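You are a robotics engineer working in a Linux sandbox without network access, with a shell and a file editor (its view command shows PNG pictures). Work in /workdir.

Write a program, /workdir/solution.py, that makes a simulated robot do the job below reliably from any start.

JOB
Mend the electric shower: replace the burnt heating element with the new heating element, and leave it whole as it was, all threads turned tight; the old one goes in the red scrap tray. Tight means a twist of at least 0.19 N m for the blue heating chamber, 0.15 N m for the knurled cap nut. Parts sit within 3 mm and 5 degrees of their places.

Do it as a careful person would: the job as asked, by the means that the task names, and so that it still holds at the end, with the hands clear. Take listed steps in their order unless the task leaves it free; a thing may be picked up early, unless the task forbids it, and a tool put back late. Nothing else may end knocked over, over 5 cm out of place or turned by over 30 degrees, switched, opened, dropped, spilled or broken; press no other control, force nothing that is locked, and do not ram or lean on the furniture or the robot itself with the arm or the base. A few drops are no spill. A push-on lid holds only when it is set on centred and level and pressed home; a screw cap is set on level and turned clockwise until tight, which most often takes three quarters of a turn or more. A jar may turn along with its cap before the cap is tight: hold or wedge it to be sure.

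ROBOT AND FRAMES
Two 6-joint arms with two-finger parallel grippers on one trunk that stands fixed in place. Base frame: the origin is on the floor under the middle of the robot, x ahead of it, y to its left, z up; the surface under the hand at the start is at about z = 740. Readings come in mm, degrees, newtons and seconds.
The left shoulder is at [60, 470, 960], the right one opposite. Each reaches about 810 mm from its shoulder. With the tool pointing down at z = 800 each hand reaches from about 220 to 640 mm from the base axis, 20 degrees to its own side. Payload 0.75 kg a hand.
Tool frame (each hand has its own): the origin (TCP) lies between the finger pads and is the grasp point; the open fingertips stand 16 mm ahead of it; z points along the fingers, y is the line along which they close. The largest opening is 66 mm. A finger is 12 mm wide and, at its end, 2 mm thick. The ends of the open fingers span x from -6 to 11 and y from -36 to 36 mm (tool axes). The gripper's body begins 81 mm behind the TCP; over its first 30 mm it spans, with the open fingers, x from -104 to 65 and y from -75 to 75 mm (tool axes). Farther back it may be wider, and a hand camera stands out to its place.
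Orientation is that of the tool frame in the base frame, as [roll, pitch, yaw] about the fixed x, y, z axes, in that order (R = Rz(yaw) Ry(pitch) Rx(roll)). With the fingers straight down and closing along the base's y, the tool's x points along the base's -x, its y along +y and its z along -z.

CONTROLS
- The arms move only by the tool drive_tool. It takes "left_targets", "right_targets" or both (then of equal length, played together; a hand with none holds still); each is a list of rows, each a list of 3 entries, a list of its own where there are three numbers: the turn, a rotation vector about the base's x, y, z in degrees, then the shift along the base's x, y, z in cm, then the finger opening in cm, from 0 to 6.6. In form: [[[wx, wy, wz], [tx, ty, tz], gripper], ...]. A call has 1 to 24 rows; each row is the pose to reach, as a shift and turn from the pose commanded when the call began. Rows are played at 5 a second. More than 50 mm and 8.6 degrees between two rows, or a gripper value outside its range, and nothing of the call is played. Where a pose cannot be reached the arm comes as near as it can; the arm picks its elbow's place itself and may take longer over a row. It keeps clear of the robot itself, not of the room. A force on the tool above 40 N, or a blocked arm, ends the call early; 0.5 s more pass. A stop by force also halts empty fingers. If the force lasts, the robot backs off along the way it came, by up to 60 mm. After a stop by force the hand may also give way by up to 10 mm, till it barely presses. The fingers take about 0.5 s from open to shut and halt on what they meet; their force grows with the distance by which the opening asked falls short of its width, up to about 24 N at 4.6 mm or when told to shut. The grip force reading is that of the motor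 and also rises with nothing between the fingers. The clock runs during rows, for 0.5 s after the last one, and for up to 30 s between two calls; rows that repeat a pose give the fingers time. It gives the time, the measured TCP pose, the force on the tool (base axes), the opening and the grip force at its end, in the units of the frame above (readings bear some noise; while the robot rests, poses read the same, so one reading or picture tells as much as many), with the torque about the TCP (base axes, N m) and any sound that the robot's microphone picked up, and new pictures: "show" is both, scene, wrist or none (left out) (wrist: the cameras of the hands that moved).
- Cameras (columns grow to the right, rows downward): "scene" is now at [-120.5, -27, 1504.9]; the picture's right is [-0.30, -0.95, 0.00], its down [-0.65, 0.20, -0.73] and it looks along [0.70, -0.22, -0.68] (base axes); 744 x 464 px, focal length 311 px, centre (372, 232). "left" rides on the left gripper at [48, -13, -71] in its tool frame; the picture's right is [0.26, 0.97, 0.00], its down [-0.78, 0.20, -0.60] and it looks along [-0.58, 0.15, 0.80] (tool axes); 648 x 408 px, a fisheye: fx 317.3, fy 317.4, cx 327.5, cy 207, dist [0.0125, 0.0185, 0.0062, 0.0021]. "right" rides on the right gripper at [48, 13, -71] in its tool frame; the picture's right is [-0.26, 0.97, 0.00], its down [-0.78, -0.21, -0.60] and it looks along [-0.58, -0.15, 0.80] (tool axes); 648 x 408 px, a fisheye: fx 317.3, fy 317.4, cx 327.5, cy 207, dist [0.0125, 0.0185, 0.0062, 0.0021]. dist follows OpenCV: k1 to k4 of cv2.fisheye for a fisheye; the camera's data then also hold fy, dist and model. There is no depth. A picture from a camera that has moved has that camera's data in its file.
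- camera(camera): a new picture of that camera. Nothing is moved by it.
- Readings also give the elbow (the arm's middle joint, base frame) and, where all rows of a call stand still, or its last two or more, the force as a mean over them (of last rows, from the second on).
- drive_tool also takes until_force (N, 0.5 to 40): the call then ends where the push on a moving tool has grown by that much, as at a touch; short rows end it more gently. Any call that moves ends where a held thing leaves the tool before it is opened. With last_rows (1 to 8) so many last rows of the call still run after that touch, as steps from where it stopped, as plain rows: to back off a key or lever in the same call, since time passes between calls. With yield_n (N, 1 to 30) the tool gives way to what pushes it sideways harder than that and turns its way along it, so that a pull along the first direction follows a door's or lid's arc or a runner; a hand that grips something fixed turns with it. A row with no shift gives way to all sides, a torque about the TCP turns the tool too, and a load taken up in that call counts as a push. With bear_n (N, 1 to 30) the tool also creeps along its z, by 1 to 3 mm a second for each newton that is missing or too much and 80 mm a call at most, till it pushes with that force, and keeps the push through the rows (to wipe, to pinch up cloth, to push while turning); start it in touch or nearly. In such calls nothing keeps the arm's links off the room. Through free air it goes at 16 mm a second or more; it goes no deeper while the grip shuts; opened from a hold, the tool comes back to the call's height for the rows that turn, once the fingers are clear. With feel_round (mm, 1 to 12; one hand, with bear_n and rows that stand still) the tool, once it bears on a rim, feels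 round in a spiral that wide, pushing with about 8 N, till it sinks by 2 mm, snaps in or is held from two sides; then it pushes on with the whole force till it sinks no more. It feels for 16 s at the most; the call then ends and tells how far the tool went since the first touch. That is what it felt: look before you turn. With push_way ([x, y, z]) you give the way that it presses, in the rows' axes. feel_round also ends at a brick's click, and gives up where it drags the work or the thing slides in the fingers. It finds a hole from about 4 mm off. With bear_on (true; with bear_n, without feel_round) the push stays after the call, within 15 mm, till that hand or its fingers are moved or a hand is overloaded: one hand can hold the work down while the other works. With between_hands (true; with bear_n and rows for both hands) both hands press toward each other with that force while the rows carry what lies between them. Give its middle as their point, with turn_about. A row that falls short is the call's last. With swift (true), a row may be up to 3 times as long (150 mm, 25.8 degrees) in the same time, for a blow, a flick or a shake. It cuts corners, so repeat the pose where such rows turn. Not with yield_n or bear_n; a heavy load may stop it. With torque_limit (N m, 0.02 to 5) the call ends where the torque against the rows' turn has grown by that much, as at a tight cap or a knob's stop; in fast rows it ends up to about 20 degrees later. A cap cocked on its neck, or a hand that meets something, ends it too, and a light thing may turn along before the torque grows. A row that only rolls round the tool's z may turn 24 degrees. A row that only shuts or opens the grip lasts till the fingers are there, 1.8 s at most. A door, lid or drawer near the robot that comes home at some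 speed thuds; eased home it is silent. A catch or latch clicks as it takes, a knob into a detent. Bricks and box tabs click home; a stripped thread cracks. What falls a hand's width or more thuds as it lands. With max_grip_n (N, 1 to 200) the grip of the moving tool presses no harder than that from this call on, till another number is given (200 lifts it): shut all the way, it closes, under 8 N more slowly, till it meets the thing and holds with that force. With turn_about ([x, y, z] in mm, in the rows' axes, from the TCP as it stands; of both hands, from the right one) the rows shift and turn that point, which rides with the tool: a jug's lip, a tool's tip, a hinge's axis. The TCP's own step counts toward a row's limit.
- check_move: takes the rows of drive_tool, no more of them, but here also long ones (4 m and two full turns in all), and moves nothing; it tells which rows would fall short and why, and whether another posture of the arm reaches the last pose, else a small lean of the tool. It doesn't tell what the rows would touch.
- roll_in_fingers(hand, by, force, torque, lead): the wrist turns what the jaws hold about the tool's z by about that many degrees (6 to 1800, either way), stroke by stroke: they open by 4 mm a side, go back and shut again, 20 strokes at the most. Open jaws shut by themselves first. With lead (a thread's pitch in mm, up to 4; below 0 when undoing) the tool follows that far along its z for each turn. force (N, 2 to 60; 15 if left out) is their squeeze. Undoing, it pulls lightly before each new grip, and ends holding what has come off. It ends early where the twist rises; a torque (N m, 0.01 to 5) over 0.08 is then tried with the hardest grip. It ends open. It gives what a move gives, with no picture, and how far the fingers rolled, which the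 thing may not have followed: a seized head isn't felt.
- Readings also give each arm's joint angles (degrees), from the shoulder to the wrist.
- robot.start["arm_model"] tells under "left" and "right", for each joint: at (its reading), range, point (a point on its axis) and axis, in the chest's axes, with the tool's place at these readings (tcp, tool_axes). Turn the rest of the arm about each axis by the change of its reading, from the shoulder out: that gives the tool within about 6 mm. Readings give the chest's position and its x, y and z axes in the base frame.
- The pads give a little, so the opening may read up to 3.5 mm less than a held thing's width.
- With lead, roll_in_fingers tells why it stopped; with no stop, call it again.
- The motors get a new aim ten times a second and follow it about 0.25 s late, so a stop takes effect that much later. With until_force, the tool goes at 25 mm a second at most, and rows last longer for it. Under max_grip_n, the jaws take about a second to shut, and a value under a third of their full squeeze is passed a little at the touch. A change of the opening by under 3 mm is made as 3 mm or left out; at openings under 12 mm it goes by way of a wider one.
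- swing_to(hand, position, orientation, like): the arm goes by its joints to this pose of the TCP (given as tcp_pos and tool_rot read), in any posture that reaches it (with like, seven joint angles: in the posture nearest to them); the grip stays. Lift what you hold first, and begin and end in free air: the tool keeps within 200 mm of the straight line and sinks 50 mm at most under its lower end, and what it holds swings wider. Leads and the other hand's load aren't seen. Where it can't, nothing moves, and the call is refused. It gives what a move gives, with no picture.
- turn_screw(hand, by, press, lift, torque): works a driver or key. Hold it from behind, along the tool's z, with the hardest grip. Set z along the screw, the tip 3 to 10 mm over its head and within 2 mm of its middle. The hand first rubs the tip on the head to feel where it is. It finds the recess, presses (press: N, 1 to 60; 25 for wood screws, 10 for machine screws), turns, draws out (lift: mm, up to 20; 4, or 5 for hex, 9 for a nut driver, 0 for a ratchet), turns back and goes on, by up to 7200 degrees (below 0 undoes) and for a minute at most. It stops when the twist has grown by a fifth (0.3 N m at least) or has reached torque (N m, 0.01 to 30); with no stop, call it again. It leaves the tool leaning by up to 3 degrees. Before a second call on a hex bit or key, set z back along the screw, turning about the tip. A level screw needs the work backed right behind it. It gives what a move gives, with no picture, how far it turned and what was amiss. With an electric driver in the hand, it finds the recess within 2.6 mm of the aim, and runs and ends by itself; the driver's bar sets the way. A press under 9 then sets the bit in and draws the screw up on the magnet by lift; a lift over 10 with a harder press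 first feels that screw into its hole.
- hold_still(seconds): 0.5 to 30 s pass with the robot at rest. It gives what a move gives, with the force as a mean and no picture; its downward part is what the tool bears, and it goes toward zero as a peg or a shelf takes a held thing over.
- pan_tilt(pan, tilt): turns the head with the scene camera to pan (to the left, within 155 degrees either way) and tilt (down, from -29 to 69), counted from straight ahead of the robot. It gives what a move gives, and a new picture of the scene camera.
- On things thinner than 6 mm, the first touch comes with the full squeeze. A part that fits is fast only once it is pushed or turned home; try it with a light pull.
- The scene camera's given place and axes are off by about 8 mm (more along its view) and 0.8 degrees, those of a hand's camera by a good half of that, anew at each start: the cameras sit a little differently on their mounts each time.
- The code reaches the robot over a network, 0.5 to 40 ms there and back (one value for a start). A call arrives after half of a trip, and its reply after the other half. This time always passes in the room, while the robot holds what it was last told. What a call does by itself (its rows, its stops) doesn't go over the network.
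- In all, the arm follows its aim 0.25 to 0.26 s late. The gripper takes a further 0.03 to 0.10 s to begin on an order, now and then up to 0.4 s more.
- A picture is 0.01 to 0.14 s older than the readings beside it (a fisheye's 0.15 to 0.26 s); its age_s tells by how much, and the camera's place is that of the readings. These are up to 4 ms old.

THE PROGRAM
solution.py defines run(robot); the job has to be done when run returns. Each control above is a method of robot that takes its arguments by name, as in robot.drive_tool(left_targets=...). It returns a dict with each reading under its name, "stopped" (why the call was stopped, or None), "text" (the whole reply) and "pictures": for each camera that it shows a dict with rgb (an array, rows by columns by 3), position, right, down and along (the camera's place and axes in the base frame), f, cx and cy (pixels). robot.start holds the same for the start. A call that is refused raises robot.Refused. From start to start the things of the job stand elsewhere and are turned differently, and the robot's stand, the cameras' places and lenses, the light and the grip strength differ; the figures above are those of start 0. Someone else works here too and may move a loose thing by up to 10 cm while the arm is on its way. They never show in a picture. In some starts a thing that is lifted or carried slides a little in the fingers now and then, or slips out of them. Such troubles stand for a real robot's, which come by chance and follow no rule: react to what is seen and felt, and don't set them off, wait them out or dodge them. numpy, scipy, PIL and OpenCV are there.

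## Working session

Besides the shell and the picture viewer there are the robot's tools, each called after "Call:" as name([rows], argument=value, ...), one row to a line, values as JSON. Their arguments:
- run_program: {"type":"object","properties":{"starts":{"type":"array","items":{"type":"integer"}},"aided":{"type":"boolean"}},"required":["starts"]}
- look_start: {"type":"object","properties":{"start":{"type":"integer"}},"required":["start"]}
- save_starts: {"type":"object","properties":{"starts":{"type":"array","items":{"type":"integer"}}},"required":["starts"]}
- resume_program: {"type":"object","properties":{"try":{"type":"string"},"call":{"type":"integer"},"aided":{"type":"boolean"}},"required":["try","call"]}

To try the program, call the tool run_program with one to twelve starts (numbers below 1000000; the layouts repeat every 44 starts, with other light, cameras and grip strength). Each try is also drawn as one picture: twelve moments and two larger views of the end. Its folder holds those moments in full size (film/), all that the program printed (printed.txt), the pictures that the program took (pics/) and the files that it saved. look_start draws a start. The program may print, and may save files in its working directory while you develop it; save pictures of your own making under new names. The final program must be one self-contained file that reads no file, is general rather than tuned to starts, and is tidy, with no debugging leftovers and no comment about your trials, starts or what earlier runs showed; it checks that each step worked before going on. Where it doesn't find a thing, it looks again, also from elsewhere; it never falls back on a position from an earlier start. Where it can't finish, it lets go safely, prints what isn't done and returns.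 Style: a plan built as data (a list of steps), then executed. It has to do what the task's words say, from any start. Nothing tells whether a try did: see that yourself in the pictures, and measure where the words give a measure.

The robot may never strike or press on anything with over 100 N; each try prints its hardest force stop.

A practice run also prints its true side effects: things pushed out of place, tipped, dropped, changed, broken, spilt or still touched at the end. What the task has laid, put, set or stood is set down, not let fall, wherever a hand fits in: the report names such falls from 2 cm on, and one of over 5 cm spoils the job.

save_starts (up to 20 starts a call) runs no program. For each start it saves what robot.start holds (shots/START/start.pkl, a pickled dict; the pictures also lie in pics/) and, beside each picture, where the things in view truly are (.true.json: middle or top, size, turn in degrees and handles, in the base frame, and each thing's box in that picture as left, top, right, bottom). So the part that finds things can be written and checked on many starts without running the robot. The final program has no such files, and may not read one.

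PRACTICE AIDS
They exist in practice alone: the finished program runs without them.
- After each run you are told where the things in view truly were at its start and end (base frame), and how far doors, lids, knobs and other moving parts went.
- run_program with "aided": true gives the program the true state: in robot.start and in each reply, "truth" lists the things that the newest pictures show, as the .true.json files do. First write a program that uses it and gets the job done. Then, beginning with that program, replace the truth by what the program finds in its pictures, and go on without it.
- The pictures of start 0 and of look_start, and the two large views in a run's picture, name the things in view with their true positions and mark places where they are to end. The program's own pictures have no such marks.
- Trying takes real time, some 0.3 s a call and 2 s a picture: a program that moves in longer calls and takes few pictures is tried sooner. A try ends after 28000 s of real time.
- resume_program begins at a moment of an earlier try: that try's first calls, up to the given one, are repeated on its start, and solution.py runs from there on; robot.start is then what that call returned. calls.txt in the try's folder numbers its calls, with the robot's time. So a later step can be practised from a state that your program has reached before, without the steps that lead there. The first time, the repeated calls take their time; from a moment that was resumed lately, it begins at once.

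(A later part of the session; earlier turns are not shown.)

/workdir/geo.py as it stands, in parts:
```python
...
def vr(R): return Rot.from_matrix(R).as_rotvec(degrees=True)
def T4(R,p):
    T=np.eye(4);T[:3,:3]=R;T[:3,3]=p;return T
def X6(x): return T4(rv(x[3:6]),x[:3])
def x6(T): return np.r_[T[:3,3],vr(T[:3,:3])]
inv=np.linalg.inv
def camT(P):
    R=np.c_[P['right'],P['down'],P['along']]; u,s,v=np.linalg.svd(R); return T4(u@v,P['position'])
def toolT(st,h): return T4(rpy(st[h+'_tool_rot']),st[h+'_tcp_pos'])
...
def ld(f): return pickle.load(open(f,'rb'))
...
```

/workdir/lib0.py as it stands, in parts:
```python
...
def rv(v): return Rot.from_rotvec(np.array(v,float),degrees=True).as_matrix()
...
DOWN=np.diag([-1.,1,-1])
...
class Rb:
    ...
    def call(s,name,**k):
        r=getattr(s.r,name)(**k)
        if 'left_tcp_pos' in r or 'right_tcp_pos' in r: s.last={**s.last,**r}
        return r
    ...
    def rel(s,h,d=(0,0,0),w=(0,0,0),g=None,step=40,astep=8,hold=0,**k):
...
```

```bash
cd /workdir; cat >> geo.py <<'E'
def Rz(a): c,s=np.cos(np.radians(a)),np.sin(np.radians(a)); return np.array([[c,-s,0],[s,c,0],[0,0,1.]])
def Ry(a): c,s=np.cos(np.radians(a)),np.sin(np.radians(a)); return np.array([[c,0,s],[0,1.,0],[-s,0,c]])
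SG={'left':-1,'right':1}
def fk(h,q,L=199.7,jac=False):
    s=SG[h]; S=np.array([60,-470*s,960.])
    R1=Rz(s*q[0]); R2=R1@Ry(q[1]); E=S+R2@[60,0,300.]; R3=R2@Ry(q[2]); W=E+R3[:,2]*300
    R4=R3@Rz(s*q[3]); R5=R4@Ry(q[4]); R6=R5@Rz(s*q[5]); p=W+R6[:,2]*L
    T=T4(R6,p)
    if not jac: return T
    ax=[s*np.array([0,0,1.]),R1[:,1],R1[:,1],s*R3[:,2],R4[:,1],s*R5[:,2]]; pt=[S,S,E,W,W,W]
    return T,np.array([np.r_[np.cross(a,p-o),a] for a,o in zip(ax,pt)]).T
def q6(st,h): return np.delete(np.array(st[h+'_joint angles'],float),2)
E
python3 - <<'E'
import sys; sys.path.insert(0,'/workdir')
from geo import *
import os; os.chdir('/workdir')
for f in sorted(glob.glob('runs/005_start0/p0*.pkl'))+sorted(glob.glob('runs/006_start2/p0*.pkl'))[:30:2]:
    P=ld(f); st=P['state']
    for h in ('left',):
        T=fk(h,q6(st,h)); G=toolT(st,h); print(h,q6(st,h),G[:3,3]-T[:3,3],vr(G[:3,:3]@T[:3,:3].T),'cam',x6(inv(T)@camT(P)))
for s in range(0,44,6):
    st=ld(f'shots/{s}/start.pkl');h='right'
    T=fk(h,q6(st,h)); G=toolT(st,h); print(h,q6(st,h),G[:3,3]-T[:3,3],vr(G[:3,:3]@T[:3,:3].T),'cam',x6(inv(T)@camT(st['pictures'][h])))
    m=st['arm_model'][h]; T=fk(h,np.delete(m['at'],2)); print('   ',np.array(m['tcp'])+[0,0,960]-T[:3,3])
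E
```

```text
left [ 47.6  20.8  76.5 -25.   63.5  55.1] [ 0.1   0.57 -0.14] [-0.06 -0.05  0.02] cam [ 47.57 -11.97 -70.35 -31.18 -23.9   72.42]
left [ 54.3  38.1  47.1 -24.6  77.3  55.9] [-0.46  0.08 -0.02] [-0.   -0.04  0.04] cam [ 47.89 -12.51 -71.02 -31.18 -23.91  72.42]
left [ 56.6  54.8  16.  -24.5  91.4  52.3] [0.09 0.01 0.3 ] [-0.03 -0.13  0.11] cam [ 47.41 -12.26 -70.54 -31.19 -23.94  72.37]
left [ 46.1  25.8  80.9 -20.9  58.   55.1] [-0.23  0.14  0.18] [-0.01 -0.06 -0.04] cam [ 47.61 -12.29 -70.66 -31.18 -23.94  72.48]
left [ 53.6  42.9  49.7 -20.8  72.5  57. ] [-0.05  0.22  0.57] [-0.11 -0.03  0.06] cam [ 47.44 -12.13 -71.16 -31.14 -23.9   72.36]
left [49.2 48.4 33.3  0.3 98.4 49.6] [0.02 0.11 0.68] [ 0.02 -0.09  0.04] cam [ 47.72 -12.14 -71.11 -31.17 -23.99  72.39]
left [49.2 46.9 43.7  0.2 89.5 49.2] [-0.08 -0.17  0.17] [-0.05 -0.02 -0.  ] cam [ 47.55 -12.24 -70.98 -31.11 -23.96  72.42]
left [ 64.9  28.2  86.  -33.5  56.2  81.2] [-0.01  0.7  -0.  ] [ 0.09 -0.03  0.03] cam [ 47.81 -11.84 -70.38 -31.19 -23.88  72.46]
left [ 71.4  31.5  95.9 -52.   51.3 104.8] [-0.28  0.23  0.43] [-0.   -0.09  0.04] cam [ 47.57 -12.12 -71.05 -31.13 -23.96  72.46]
left [33.4 30.6 71.6  0.  77.7 33.4] [-0.5   0.3  -0.28] [-0.04 -0.02  0.1 ] cam [ 48.69 -12.87 -70.78 -31.23 -23.92  72.39]
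left [ 33.4  31.   71.1  -0.1  78.2 -56.5] [-0.23  0.28  0.43] [-0.05 -0.1   0.02] cam [ 48.11 -13.21 -71.28 -31.25 -23.91  72.41]
left [ 33.8  30.9  71.1  -0.2  78.  -56.2] [ 0.07  0.42 -0.13] [-0.06  0.01  0.04] cam [ 48.01 -13.33 -71.05 -31.16 -23.95  72.41]
left [33.8 30.9 71.1 -0.4 78.5 33.9] [0.03 0.18 0.65] [-0.1  -0.1   0.08] cam [ 48.82 -12.85 -71.33 -31.22 -24.04  72.33]
left [ 32.9  31.5  68.9   1.4  81.3 -12.1] [-0.23 -0.06  0.47] [-0.05 -0.06 -0.01] cam [ 48.28 -13.74 -70.95 -31.23 -24.01  72.47]
left [ 33.1  32.4  70.7   0.2  78.  -12.1] [-0.09  0.29  0.41] [-0.01 -0.04  0.06] cam [ 48.7  -13.17 -71.15 -31.26 -23.93  72.44]
left [ 33.9  29.   72.2  -0.3  77.5 -11.1] [-0.37  0.31 -0.08] [ 0.06 -0.03 -0.03] cam [ 48.54 -13.51 -70.7  -31.21 -23.91  72.51]
left [ 33.5  30.4  72.3   0.2  77.5 -11.7] [-0.04  0.37  0.26] [-0.02 -0.06  0.06] cam [ 48.46 -13.27 -71.07 -31.24 -23.89  72.47]
left [ 33.7  32.5  70.6   0.   78.4 -11.4] [-0.24  0.43 -0.25] [-0.05 -0.05  0.1 ] cam [ 48.39 -13.18 -70.46 -31.2  -23.96  72.4 ]
left [ 33.6  29.9  70.5  -0.2  78.6 -11.5] [-0.44 -0.31  0.46] [-0.04 -0.05 -0.06] cam [ 48.39 -13.74 -71.06 -31.25 -23.95  72.49]
left [ 33.5  30.8  72.    0.   77.7 -11.4] [-0.07  0.13  0.09] [0.01 0.01 0.  ] cam [ 48.36 -13.64 -70.76 -31.24 -23.88  72.43]
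left [ 33.5  32.5  70.5  -0.2  78.5 -10.9] [-0.48  0.28  0.04] [-0.01 -0.    0.04] cam [ 48.51 -13.38 -70.66 -31.18 -23.91  72.47]
left [ 33.3  29.   72.1   0.5  77.3 -12.5] [-0.5   0.57  0.07] [-0.   -0.05 -0.  ] cam [ 48.42 -13.39 -70.68 -31.18 -23.87  72.46]
left [ 33.3  32.4  70.7   0.5  78.7 -12.1] [-0.03  0.07  0.24] [-0.07 -0.15  0.01] cam [ 48.34 -13.44 -71.18 -31.28 -23.99  72.42]
left [ 34.   29.2  71.9  -0.5  77.7 -10.8] [ 0.16  0.48 -0.1 ] [-0.01 -0.    0.11] cam [ 48.2  -12.95 -70.59 -31.26 -23.91  72.41]
right [35.  11.2 83.7  0.1 85.9 34.8] [-0.11 -0.11  0.27] [ 0.08 -0.11  0.01] cam [ 48.55  11.99 -70.25 -25.78 -33.32 100.8 ]
    [-0.27 -0.29  0.05]
right [-0.1 -3.8 99.2 -0.1 85.4  0. ] [-0.47 -0.07 -0.  ] [-0.   -0.   -0.11] cam [ 48.47  11.94 -70.05 -25.76 -33.28 100.83]
    [-0.36  0.   -0.11]
right [60.3 14.4 67.1  0.  99.5 60.1] [-0.34 -0.69  0.07] [0.07 0.   0.  ] cam [ 48.9   12.82 -70.25 -25.69 -33.37 100.73]
    [-0.11 -0.4   0.03]
right [53.6 24.1 64.7  0.1 92.2 53.3] [-0.03 -0.2   0.04] [-0.06 -0.08 -0.1 ] cam [ 48.79  12.75 -69.93 -25.68 -33.47 100.83]
    [-0.13 -0.33  0.17]
right [61.2 20.1 64.6  0.  96.2 61.1] [-0.21 -0.34  0.26] [-0.01 -0.03  0.  ] cam [ 48.12  12.77 -70.47 -25.8  -33.38 100.86]
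    [-0.18 -0.34  0.07]
right [52.2 17.7 69.5  0.1 93.7 52. ] [-0.39 -0.23 -0.34] [-0.05 -0.03 -0.  ] cam [ 48.02  12.64 -69.89 -25.59 -33.44 100.71]
    [-0.25 -0.31  0.07]
right [55.  31.1 53.3  0.  96.6 54.8] [-0.5  -0.24  0.61] [ 0.02 -0.08  0.  ] cam [ 49.06  13.02 -70.51 -25.82 -33.3  100.72]
    [-0.13 -0.37  0.23]
right [55.2 31.8 52.1  0.  97.1 54.9] [ 0.22 -0.67  0.14] [ 0.02 -0.07 -0.1 ] cam [ 47.72  11.47 -70.04 -25.72 -33.65 100.82]
    [-0.18 -0.37  0.21]
```

```bash
cd /workdir; cat >> geo.py <<'E'
def qbest(st,h):
    q=q6(st,h); T,J=fk(h,q,jac=True); G=toolT(st,h)
    e=np.r_[G[:3,3]-T[:3,3],vr(G[:3,:3]@T[:3,:3].T)]; J=J.copy(); J[:3]*=np.pi/180
    w=np.array([1/.1]*3+[1/.06]*3)
    return q+np.linalg.lstsq(np.vstack([J*w[:,None],np.eye(6)/.04]),np.r_[e*w,np.zeros(6)],rcond=None)[0]
MOUNT={'left':X6([48.05,-12.8,-70.85,-31.17,-23.97,72.43]),'right':X6([48.1,12.75,-70.1,-25.7,-33.4,100.78])}
E
cat > a3.py <<'E'
from geo import *
D=ld('cal1.pkl')
for run,c in (('runs/006_start0',(425,45)),('runs/006_start2',(475,195))):
    d=D[run]; c=np.array([c[0],c[1],843.5])
    Q=[qbest(s,'left') for s,_,_ in d]
    Ts=[]
    for _,_,T in d:
        T=T.copy(); T[:3,3]=c+(T[:3,3]-c)*45/46; Ts.append(T)
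    def res(v):
        o=[]
        for q,T in zip(Q,Ts):
            C=fk('left',q+v[:6])@X6(v[6:12])@MOUNT['left']; T=T.copy(); T[2,3]+=v[12]
            E=C@inv(T)
            o.append(np.r_[(E@np.r_[c,1])[:3]-c,vr(E[:3,:3])*2])
        return np.array(o)
    v=least_squares(lambda v:np.r_[res(v).ravel()/0.2,v[:6]/3,v[6:9]/8,v[9:12]/0.5,v[12]/3],np.zeros(13),loss='soft_l1').x
    print(run,v); print(res(v))
E
python3 a3.py
```

```text
runs/006_start0 [ 0.75  1.29 -1.91 -2.54  1.64  1.58 -8.21 -2.69  0.63 -0.04 -0.65 -0.04  3.47]
[[-0.02  0.18 -0.16  0.04  0.02 -0.1 ]
 [-0.22 -0.01 -0.32 -0.01  0.02 -0.02]
 [ 0.32  0.21  0.1   0.07 -0.2  -0.02]
 [ 0.1   0.11  0.18  0.24  0.12  0.01]
 [-0.02 -0.02 -0.14 -0.08  0.19  0.08]
 [-0.21 -0.02 -0.16 -0.05  0.22  0.03]
 [-0.03 -0.12 -0.14 -0.23  0.07  0.01]
 [-0.08  0.15  0.01  0.12  0.22  0.09]
 [ 0.01  0.52 -0.12  0.13 -0.11 -0.24]
 [ 1.22 -0.48 -0.71 -0.63 -0.63 -0.03]
 [ 0.37  0.79 -0.7   0.37 -0.32  0.1 ]
 [ 0.2  -0.01 -0.26  0.2   0.08  0.02]
 [ 0.36  0.02  0.1   0.29  0.04  0.12]
 [ 0.18 -0.31 -0.17 -0.17  0.07  0.05]
 [ 0.03  0.09  0.06  0.12  0.02  0.09]
 [-0.29  0.29  0.05 -0.07 -0.11  0.07]
 [-0.18  0.25  0.05 -0.08 -0.04 -0.08]
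 [-0.09 -0.22  1.07 -0.25 -0.15 -0.1 ]
 [-0.02 -0.15  0.35 -0.12 -0.11 -0.11]
 [ 0.24  0.1  -0.56  0.01 -0.06 -0.08]
 [-0.13 -0.1   0.67 -0.1   0.02 -0.03]
 [ 0.7  -0.17  2.09  0.07 -0.56  0.56]
 [-3.51  3.07 -5.05  1.4   1.43 -0.04]
 [ 0.18 -0.43  0.1  -0.26  0.24 -0.28]
 [ 0.07  0.3   0.15  0.38  0.24  0.01]
 [ 1.55 -1.29  2.16 -0.73 -0.6  -0.25]
 [-0.85  1.59 -2.75  0.68  0.12 -0.01]
 [ 0.05 -0.92  0.41 -0.08 -0.2   0.3 ]
 [-0.51 -0.55  0.33 -0.22  0.25 -0.05]
 [-0.14 -0.14  0.03 -0.08  0.03 -0.04]
 [-0.2  -0.03  0.04  0.23  0.07  0.01]
 [-0.14 -0.06  0.    0.06 -0.03 -0.  ]
 [ 0.05 -0.01 -0.01 -0.02 -0.09  0.02]]
runs/006_start2 [ 0.94  0.55 -0.63 -2.58  0.46 -1.58  4.14 -0.86 -3.39 -0.36 -0.39  0.04  2.36]
[[-0.03 -0.27  0.01 -0.06 -0.11 -0.09]
 [ 0.24  0.12  0.05  0.09  0.01 -0.03]
 [-0.06  0.37  0.09  0.48  0.07 -0.13]
 [-0.04 -0.   -0.11 -0.06  0.11  0.08]
 [ 0.5  -0.13 -0.13 -0.11 -0.05 -0.13]
 [-0.17  0.04  0.03 -0.09 -0.09 -0.04]
 [ 0.2  -0.03  0.07  0.03 -0.04 -0.11]
 [-0.09  0.05  0.03 -0.1   0.18  0.05]
 [-0.04  0.28  0.02  0.09  0.02 -0.02]
 [ 0.3  -0.08 -0.25  0.08 -0.12  0.1 ]
 [-0.48 -0.2   0.07  0.05 -0.03 -0.  ]
 [-0.5   0.32 -0.65  0.01  0.17  0.06]
 [ 0.13 -0.16  0.18  0.03  0.05  0.03]
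 [ 0.04 -0.38 -0.22 -0.14  0.04 -0.09]
 [ 0.13 -0.2  -0.02 -0.12 -0.08  0.11]
 [ 0.02 -0.17  0.55  0.03 -0.    0.11]
 [-0.57  0.73 -0.35  0.16 -0.13 -0.23]
 [ 0.11  0.39  0.44 -0.06  0.14  0.04]
 [ 0.12 -0.35  0.02 -0.06  0.04 -0.02]
 [-0.18  0.07 -0.54 -0.    0.06 -0.01]
 [ 0.07  0.13  0.24 -0.09 -0.02  0.04]
 [ 0.64  0.42  0.45  0.53 -0.36  0.1 ]
 [-0.95 -0.97 -0.54 -0.36  0.15  0.08]
 [-0.39  0.    0.41 -0.29  0.27 -0.08]
 [ 0.42  1.39  0.69  0.58 -0.18  0.06]
 [ 0.12 -0.05 -0.03 -0.09  0.09 -0.04]
 [ 0.14  0.95 -1.24  0.23 -0.31 -0.17]
 [-0.08  0.11 -0.18 -0.04 -0.21  0.02]
 [-1.38 -1.17  0.62 -0.46  0.59  0.08]
 [ 0.03 -0.    0.11  0.09 -0.09 -0.03]
 [ 0.09 -0.01 -0.07  0.17  0.07 -0.08]
 [-0.12 -0.1  -0.04 -0.1   0.12  0.02]
 [ 0.03 -0.19 -0.15 -0.01  0.01  0.05]]
```

```bash
cd /workdir; cat > e4.py <<'E'
def run(robot):
    b=Rb(robot); L=[]
    rng=np.random.default_rng(0)
    for h,p0 in (('left',[400,80,980.]),('right',[400,-150,980.])):
        r=b.call('swing_to',hand=h,position=p0,orientation=[180,0,180]); print(r['text'][:900])
        C=[np.array(p0),DOWN.copy()]
        def log(tag): L.append((h,tag,C[0].copy(),C[1].copy(),{k:v for k,v in b.last.items() if k not in('pictures','arm_model','truth')}))
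        log('swing')
        print(robot.check_move(**{h+'_targets':[[[0,0,0],[1,0,0],6.6],[[0,0,0],[40,0,0],6.6]]}))
        for i in range(70):
            sc=rng.choice([0.1,0.3,1,1])
            d=rng.normal(size=3)*15*sc-(C[0]-p0)*0.3*sc; w=rng.normal(size=3)*4*sc-vr(C[1]@DOWN.T)*0.3*sc
            b.rel(h,d,w,step=rng.choice([4,10,40]),astep=rng.choice([2,8]),hold=3); C[0]=C[0]+d; C[1]=rv(w)@C[1]; log('mv')
            if i%5==0: b.call('hold_still',seconds=1); log('hold')
        b.rel(h,(-50,100 if h=='left' else -100,50))
    pickle.dump(L,open('log.pkl','wb'))
E
cat lib0.py e4.py > solution.py
```

```text
(no output)
```

Call:
run_program(starts=[0,4], aided=true)

```text
start 0: the program ran to its end; ended at 287 s after 174 calls; force stops 0; side effects: none; picture: runs/008_start0/film.png
truly, at the start (base frame, mm): grey spray plate middle [425.0, 45.0, 840.0], turned -90.0 degrees; new heating element middle [297.0, -214.0, 749.0], turned 53.0 degrees; knurled cap nut middle [425.0, 45.0, 868.0], turned -90.0 degrees; scrap top [417.0, -110.0, 744.0], turned 44.0 degrees; red scrap tray middle [417.0, -110.0, 752.0], turned 44.0 degrees; red grommet middle [480.0, -360.0, 749.0], turned -90.0 degrees; notched timber block middle [310.0, -400.0, 765.0], turned -86.0 degrees; punched steel stud middle [465.0, -440.0, 757.0], turned -3.0 degrees; leaflet middle [616.0, 43.0, 873.0], turned -93.0 degrees
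truly, at the end (base frame, mm): grey spray plate middle [425.0, 45.0, 840.0], turned -90.0 degrees; new heating element middle [297.0, -214.0, 749.0], turned 53.0 degrees; knurled cap nut middle [425.0, 45.0, 868.0], turned -90.0 degrees; scrap top [417.0, -110.0, 744.0], turned 44.0 degrees; notched timber block middle [310.0, -400.0, 765.0], turned -86.0 degrees; red scrap tray middle [417.0, -110.0, 752.0], turned 44.0 degrees; red grommet middle [480.0, -360.0, 749.0], turned -90.0 degrees; punched steel stud middle [465.0, -440.0, 757.0], turned -3.0 degrees; leaflet middle [616.0, 43.0, 873.0], turned -93.0 degrees
790.0]}, {'name': 'punched steel stud', 'centre': [465.0, -440.0, 757.0], 'size': [200.0, 48.0, 35.0], 'yaw': -3.0, 'tilt': 0, 'foot_top_z': [740.0, 775.0]}], 'pictures': {}}
t: 145.5
left_tcp_pos: [369.0, 182.1, 1046.8]
left_tool_rot: [173.5, 4.9, 177.0]
left_force: [3.0, -2.0, -0.6]
left_ft_torque: [0.04, 0.06, -0.01]
left_grip_width: 65.9
left_finger_force: 0.0
left_joint angles: [46.8, 12.9, 0.0, 76.1, -8.1, 92.0, 43.9]
left_elbow: [145.1, 378.8, 1239.1]
right_tcp_pos: [395.4, -152.7, 973.0]
right_tool_rot: [-179.2, -1.2, -179.6]
right_force: [-2.3, -1.1, -0.1]
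right_ft_torque: [-0.1, 0.09, -0.03]
right_grip_width: 65.9
right_finger_force: 0.0
right_joint angles: [43.3, 22.4, 0.0, 75.6, 0.3, 83.4, 42.8]
right_elbow: [183.0, -354.1, 1215.1]
chest position: [-0.1, -0.1, 960.0]
chest axes: [[1.0, 0.0, 0.0], [0.0, 1.0, 0.0], [0.0, 0.0, 1.0]]
head pan, tilt: [-17.3, 43.0]
{'stopped': None, 'text': 'right hand would fall short: row 2 (row 2: the arm is stretched; short by 274.0 mm and 0.0 degrees; no clear posture reaches the last pose from here)', 'right hand would fall short': 'row 2 (row 2: the arm is stretched; short by 274.0 mm and 0.0 degrees; no clear posture reaches the last pose from here)', 'truth': [{'name': 'grey spray plate', 'centre': [425.0, 45.0, 840.0], 'size': [120.0, 120.0, 37.0], 'yaw': -90.0, 'tilt': 0, 'foot_top_z': [821.0, 858.0]}, {'name': 'new heating element', 'centre': [297.0, -214.0, 749.0], 'size': [28.0, 18.0, 46.0], 'yaw': 53.0, 'tilt': 89, 'foot_top_z': [739.0, 758.0]}, {'name': 'knurled cap nut', 'centre': [425.0, 45.0, 868.0], 'size': [36.0, 36.0, 19.0], 'yaw': -90.0, 'tilt': 0, 'foot_top_z': [858.0, 877.0]}, {'name': 'scrap', 'top': [417.0, -110.0, 744.0], 'size': [79.0, 114.0], 'yaw': 44.0}, {'name': 'red scrap tray', 'centre': [417.0, -110.0, 752.0], 'size': [85.0, 120.0, 24.0], 'yaw': 44.0, 'tilt': 0, 'foot_top_z': [740.0, 764.0]}, {'name': 'red grommet', 'centre': [480.0, -360.0, 749.0], 'size': [34.0, 34.0, 18.0], 'yaw': -90.0, 'tilt': 0, 'foot_top_z': [740.0, 758.0]}, {'name': 'leaflet', 'centre': [616.0, 43.0, 873.0], 'size': [420.0, 193.0, 265.0], 'yaw': -93.0, 'tilt': 0, 'foot_top_z': [740.0, 1005.0]}, {'name': 'notched timber block', 'centre': [310.0, -400.0, 765.0], 'size': [108.0, 46.0, 50.0], 'yaw': -86.0, 'tilt': 0, 'foot_top_z': [740.0, 790.0]}, {'name': 'punched steel stud', 'centre':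 [465.0, -440.0, 757.0], 'size': [200.0, 48.0, 35.0], 'yaw': -3.0, 'tilt': 0, 'foot_top_z': [740.0, 775.0]}], 'pictures': {}}

start 4: the program ran to its end; ended at 289 s after 174 calls; force stops 0; side effects: none; picture: runs/008_start4/film.png
truly, at the start (base frame, mm): grey spray plate middle [425.0, 145.0, 840.0], turned -90.0 degrees; new heating element middle [314.0, 136.0, 749.0], turned 166.0 degrees; knurled cap nut middle [425.0, 145.0, 868.0], turned -90.0 degrees; scrap top [356.0, -16.0, 744.0], turned 148.0 degrees; red scrap tray middle [356.0, -16.0, 752.0], turned 148.0 degrees; notched timber block middle [310.0, -300.0, 765.0], turned -86.0 degrees; red grommet middle [480.0, -260.0, 749.0], turned -90.0 degrees
truly, at the end (base frame, mm): grey spray plate middle [425.0, 145.0, 840.0], turned -90.0 degrees; new heating element middle [314.0, 136.0, 749.0], turned 166.0 degrees; knurled cap nut middle [425.0, 145.0, 868.0], turned -90.0 degrees; scrap top [356.0, -16.0, 744.0], turned 148.0 degrees; notched timber block middle [310.0, -300.0, 765.0], turned -86.0 degrees; punched steel stud middle [465.0, -340.0, 757.0], turned -3.0 degrees; red grommet middle [480.0, -260.0, 749.0], turned -90.0 degrees; red scrap tray middle [356.0, -16.0, 752.0], turned 148.0 degrees; yellow conduit middle [394.0, -535.0, 762.0], turned -90.0 degrees; head track middle [310.0, -560.0, 755.0], turned -92.0 degrees; leaflet middle [713.0, 194.0, 873.0], turned -96.0 degrees
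40.0, 758.0]}], 'pictures': {}}
t: 146.7
left_tcp_pos: [370.5, 181.3, 1047.3]
left_tool_rot: [173.7, 5.0, 176.8]
left_force: [2.7, -2.2, 1.2]
left_ft_torque: [0.06, 0.02, 0.02]
left_grip_width: 65.9
left_finger_force: 0.0
left_joint angles: [46.7, 13.0, 0.0, 75.7, -8.0, 92.0, 43.5]
left_elbow: [146.2, 378.9, 1239.0]
right_tcp_pos: [400.8, -150.9, 964.8]
right_tool_rot: [-178.6, -1.6, 179.8]
right_force: [2.5, 2.9, 0.0]
right_ft_torque: [-0.05, 0.05, 0.01]
right_grip_width: 65.9
right_finger_force: 0.0
right_joint angles: [43.1, 24.3, 0.0, 74.3, 0.1, 83.6, 43.2]
right_elbow: [190.1, -349.0, 1209.0]
chest position: [-0.2, -0.0, 960.1]
chest axes: [[1.0, 0.0, 0.0], [0.0, 1.0, 0.0], [0.0, 0.0, 1.0]]
head pan, tilt: [-12.0, 46.3]
{'stopped': None, 'text': 'right hand would fall short: row 2 (row 2: the arm is stretched; short by 274.0 mm and 0.0 degrees; no clear posture reaches the last pose from here)', 'right hand would fall short': 'row 2 (row 2: the arm is stretched; short by 274.0 mm and 0.0 degrees; no clear posture reaches the last pose from here)', 'truth': [{'name': 'grey spray plate', 'centre': [425.0, 145.0, 840.0], 'size': [120.0, 120.0, 37.0], 'yaw': -90.0, 'tilt': 0, 'foot_top_z': [821.0, 858.0]}, {'name': 'new heating element', 'centre': [314.0, 136.0, 749.0], 'size': [28.0, 18.0, 46.0], 'yaw': 166.0, 'tilt': 89, 'foot_top_z': [739.0, 758.0]}, {'name': 'knurled cap nut', 'centre': [425.0, 145.0, 868.0], 'size': [36.0, 36.0, 19.0], 'yaw': -90.0, 'tilt': 0, 'foot_top_z': [858.0, 877.0]}, {'name': 'scrap', 'top': [356.0, -16.0, 744.0], 'size': [79.0, 114.0], 'yaw': 148.0}, {'name': 'red grommet', 'centre': [480.0, -260.0, 749.0], 'size': [34.0, 34.0, 18.0], 'yaw': -90.0, 'tilt': 0, 'foot_top_z': [740.0, 758.0]}, {'name': 'red scrap tray', 'centre': [356.0, -16.0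, 752.0], 'size': [85.0, 120.0, 24.0], 'yaw': 148.0, 'tilt': 0, 'foot_top_z': [740.0, 764.0]}, {'name': 'notched timber block', 'centre': [310.0, -300.0, 765.0], 'size': [108.0, 46.0, 50.0], 'yaw': -86.0, 'tilt': 0, 'foot_top_z': [740.0, 790.0]}, {'name': 'punched steel stud', 'centre': [465.0, -340.0, 757.0], 'size': [200.0, 48.0, 35.0], 'yaw': -3.0, 'tilt': 0, 'foot_top_z': [740.0, 775.0]}, {'name': 'leaflet', 'centre': [713.0, 194.0, 873.0], 'size': [420.0, 193.0, 265.0], 'yaw': -96.0, 'tilt': 0, 'foot_top_z': [740.0, 1005.0]}, {'name': 'yellow conduit', 'centre': [394.0, -535.0, 762.0], 'size': [260.0, 16.0, 16.0], 'yaw': -90.0, 'tilt': 5, 'foot_top_z': [753.0, 771.0]}], 'pictures': {}}
```

```bash
cd /workdir; cat >> geo.py <<'E'
def ik(h,T,q0):
    q=np.array(q0,float)
    for i in range(20):
        G,J=fk(h,q,jac=True); e=np.r_[T[:3,3]-G[:3,3],np.radians(vr(T[:3,:3]@G[:3,:3].T))]
        d=np.degrees(np.linalg.solve(J,e)); q+=d*min(1,20/np.abs(d).max().clip(1e-9))
        if np.abs(d).max()<1e-4: break
    return q
E
cat > a4.py <<'E'
from geo import *
for run in ('runs/008_start0','runs/008_start4'):
  L=ld(run+'/log.pkl')
  for h in('left','right'):
    E=[];TA=[];D=[];prev=None;tags=[];Q=[]
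    for hh,tag,p,R,st in L:
        if hh!=h: continue
        q=qbest(st,h); qc=ik(h,T4(R,p),q); T,J=fk(h,q,jac=True)
        tau=J.T@np.r_[np.array(st[h+'_force'])/1000,st[h+'_ft_torque']]
        E.append(q-qc);TA.append(tau);D.append(qc-(prev if prev is not None else qc));prev=qc;tags.append(tag);Q.append(q)
    E,TA,D=map(np.array,(E,TA,D))
    print(run,h)
    if run[-1]=='0' and h=='left':
        for i in range(24): print(tags[i],D[i],E[i],TA[i])
    for j in range(6):
        up=D[:,j]>2;dn=D[:,j]<-2
        print(j,'up %.2f±%.2f dn %.2f±%.2f'%(E[up,j].mean(),E[up,j].std(),E[dn,j].mean(),E[dn,j].std()),'tau up %.2f±%.2f dn %.2f±%.2f'%(TA[up,j].mean(),TA[up,j].std(),TA[dn,j].mean(),TA[dn,j].std()),'corr %.2f'%np.corrcoef(E[:,j],TA[:,j])[0,1], 'range',np.percentile(E[:,j],[0,5,95,100]))
E
python3 a4.py
```

```text
runs/008_start0 left
swing [0. 0. 0. 0. 0. 0.] [ 0.05  0.3   0.94 -0.02  0.24  0.  ] [-0.5   0.49  0.95 -0.18  0.67  0.03]
mv [-1.52 -2.88  4.64  2.49 -2.48  3.64] [ 0.1   1.99  0.12 -0.22  0.24 -0.36] [-0.43 -0.14 -1.08 -0.16 -0.85  0.  ]
hold [ 0. -0.  0.  0.  0.  0.] [ 0.1   1.92  0.21 -0.22  0.18 -0.36] [ 0.04  0.13 -0.78  0.03 -0.74  0.02]
mv [ 5.58 -2.09  5.76 -8.27 -9.16  3.79] [ 0.06  1.78  0.47  0.21 -0.09 -0.03] [-0.22  0.45 -0.24 -0.05 -0.43  0.03]
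mv [ 1.07  4.08 -8.65 -1.45 10.11  4.71] [-0.18  0.45  0.86  0.33 -0.32 -0.24] [-0.31  1.    1.3  -0.03  0.65 -0.  ]
mv [-2.63 -5.82  9.59  1.3  -8.69 -5.63] [ 0.03  2.46 -0.8   0.01  0.9   0.17] [ 0.2  -0.01 -1.04  0.02 -0.85  0.02]
mv [-0.64  2.9  -6.54  2.65  6.58 -4.89] [ 0.14  0.51  0.56  0.09  0.1  -0.12] [-0.7   0.31  0.96 -0.26  0.67 -0.02]
mv [-3.26  6.29 -6.51  1.07  9.12 -0.46] [ 0.19  0.65  0.39 -0.09  0.1   0.03] [-0.18  0.09  0.67 -0.04  0.6   0.02]
hold [ 0. -0.  0.  0. -0.  0.] [ 0.18  0.67  0.36 -0.07  0.1   0.03] [-0.5   0.25  0.53 -0.19  0.34  0.  ]
mv [-0.7   0.6  -2.73 -0.84  2.91 -2.56] [ 0.06  0.38  0.99  0.28 -0.5   0.2 ] [0.05 0.69 1.11 0.1  0.65 0.01]
mv [  1.13  11.12 -21.65   1.19  11.4   -4.28] [-0.01  1.23 -0.56 -0.34  0.46  0.18] [-0.06  0.62  1.08 -0.02  1.   -0.  ]
mv [  0.1  -14.78  28.23  -0.15 -15.3    8.26] [-0.01  2.37 -0.4   0.01  0.37 -0.28] [-0.12 -0.56 -1.38 -0.02 -0.94  0.01]
mv [  1.5   18.51 -34.08   1.55  18.42  -2.26] [-0.16  2.24 -2.24 -0.11  1.56  0.17] [ 0.07  0.07 -0.03  0.04 -0.09  0.01]
mv [-0.06  3.1  -5.89 -0.12  2.83  0.69] [-0.09  0.47  1.88 -0.1  -0.75 -0.03] [0.44 0.46 0.41 0.15 0.28 0.01]
hold [ 0.  0. -0. -0.  0. -0.] [-0.08  0.48  1.79 -0.1  -0.73 -0.03] [0.44 0.65 0.59 0.14 0.42 0.  ]
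mv [ -1.02 -14.07  29.36   5.64 -20.21   1.31] [ 0.17  2.13  0.11 -0.11  0.06 -0.24] [-0.04 -0.31 -1.17  0.03 -1.03 -0.02]
mv [-1.2   1.65 -8.83 -2.51  2.74 -1.  ] [ 0.05  0.24  1.15 -0.13 -0.27  0.15] [ 0.12  0.13  0.93  0.08  0.98 -0.  ]
mv [ -1.01  -4.3   12.53   4.45 -11.01   1.71] [ 0.19  2.06  0.14 -0.29  0.33  0.05] [-0.51 -0.31 -1.29 -0.12 -1.12 -0.01]
mv [ 1.27  0.25 -0.2  -3.19 -1.19  1.05] [ 0.03  1.78  0.52  0.2  -0.18 -0.1 ] [-0.43  0.23 -0.99 -0.08 -1.08 -0.02]
mv [ 2.02 -0.86 -0.02 -5.68  2.12  5.93] [-0.16  2.25  0.41  0.29  0.07 -0.22] [-0.07  0.91  0.49 -0.01 -0.05 -0.01]
hold [ 0. -0.  0. -0. -0.  0.] [-0.11  2.22  0.35  0.21  0.08 -0.2 ] [-0.04  0.54  0.3   0.02 -0.06  0.01]
mv [-0.84 -3.94  4.35 -3.7  -3.21 -4.13] [ 0.09  2.2  -0.32  0.27  0.48  0.01] [ 0.62 -0.55 -1.45  0.18 -1.1   0.01]
mv [ 0.17 -1.    1.94  0.09 -1.32  0.24] [-0.08  1.88  0.39  0.19 -0.05 -0.22] [ 0.32 -0.23 -1.11  0.1  -0.9   0.01]
mv [ 0.9  -1.41  1.53 -2.79 -0.11  1.84] [-0.08  2.21 -0.17  0.27  0.13 -0.18] [ 0.69 -0.16 -1.07  0.22 -0.93 -0.01]
0 up -0.10±0.07 dn 0.15±0.09 tau up -0.12±0.14 dn 0.18±0.23 corr 0.02 range [-0.22 -0.18  0.27  0.36]
1 up 0.61±0.45 dn 2.10±0.21 tau up 0.36±0.32 dn -0.13±0.30 corr -0.38 range [0.02 0.33 2.34 2.46]
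2 up -0.14±0.30 dn 0.65±0.73 tau up -1.06±0.34 dn 0.91±0.33 corr 0.55 range [-2.24 -0.52  1.15  1.88]
3 up -0.14±0.12 dn 0.22±0.12 tau up -0.03±0.12 dn 0.03±0.13 corr 0.15 range [-0.34 -0.23  0.34  0.41]
4 up -0.12±0.46 dn 0.35±0.23 tau up 0.64±0.31 dn -0.74±0.39 corr -0.38 range [-0.75 -0.6   0.61  1.56]
5 up -0.20±0.15 dn 0.20±0.13 tau up -0.00±0.01 dn -0.00±0.02 corr 0.07 range [-0.5  -0.29  0.34  0.55]
runs/008_start0 right
0 up -0.14±0.04 dn 0.20±0.09 tau up 0.00±0.17 dn 0.07±0.19 corr 0.16 range [-0.27 -0.18  0.28  0.38]
1 up 0.29±0.09 dn 1.92±0.15 tau up 0.24±0.33 dn -0.05±0.28 corr -0.14 range [0.17 0.21 2.03 2.19]
2 up -0.04±0.17 dn 0.69±0.26 tau up -0.91±0.21 dn 0.77±0.38 corr 0.76 range [-0.57 -0.27  0.89  1.13]
3 up -0.14±0.16 dn 0.21±0.14 tau up -0.01±0.09 dn 0.02±0.10 corr -0.08 range [-0.35 -0.26  0.36  0.43]
4 up -0.16±0.18 dn 0.34±0.20 tau up 0.31±0.39 dn -0.52±0.33 corr -0.53 range [-0.5  -0.39  0.57  0.8 ]
5 up -0.26±0.15 dn 0.16±0.16 tau up -0.01±0.02 dn -0.01±0.01 corr 0.09 range [-0.51 -0.46  0.31  0.37]
runs/008_start4 left
0 up -0.01±0.06 dn 0.11±0.09 tau up 0.12±0.27 dn 0.08±0.28 corr -0.09 range [-0.19 -0.15  0.21  0.27]
1 up 0.35±0.22 dn 2.10±0.21 tau up 0.51±0.35 dn -0.17±0.25 corr -0.48 range [-0.44  0.22  2.25  2.55]
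2 up -0.09±0.29 dn 0.88±0.46 tau up -1.14±0.21 dn 1.08±0.30 corr 0.71 range [-0.77 -0.32  1.12  2.58]
3 up -0.14±0.13 dn 0.23±0.11 tau up -0.02±0.10 dn 0.05±0.06 corr 0.26 range [-0.43 -0.23  0.31  0.46]
4 up -0.12±0.32 dn 0.24±0.23 tau up 0.68±0.46 dn -0.84±0.28 corr -0.37 range [-0.94 -0.37  0.53  0.78]
5 up -0.20±0.10 dn 0.15±0.16 tau up 0.00±0.01 dn -0.00±0.01 corr 0.06 range [-0.36 -0.27  0.33  0.48]
runs/008_start4 right
0 up -0.18±0.07 dn 0.18±0.09 tau up 0.14±0.21 dn 0.11±0.21 corr 0.02 range [-0.26 -0.22  0.26  0.29]
1 up 0.31±0.12 dn 1.91±0.20 tau up 0.20±0.16 dn 0.08±0.36 corr 0.07 range [0.18 0.29 2.05 2.2 ]
2 up -0.04±0.25 dn 0.72±0.21 tau up -0.81±0.31 dn 0.77±0.22 corr 0.76 range [-0.58 -0.31  0.86  1.14]
3 up -0.03±0.18 dn 0.25±0.09 tau up -0.01±0.12 dn 0.04±0.09 corr 0.25 range [-0.44 -0.25  0.33  0.37]
4 up -0.13±0.26 dn 0.33±0.23 tau up 0.23±0.48 dn -0.42±0.33 corr -0.31 range [-0.51 -0.29  0.69  0.74]
5 up -0.23±0.15 dn 0.04±0.09 tau up -0.01±0.02 dn -0.01±0.01 corr 0.07 range [-0.48 -0.38  0.21  0.28]
```

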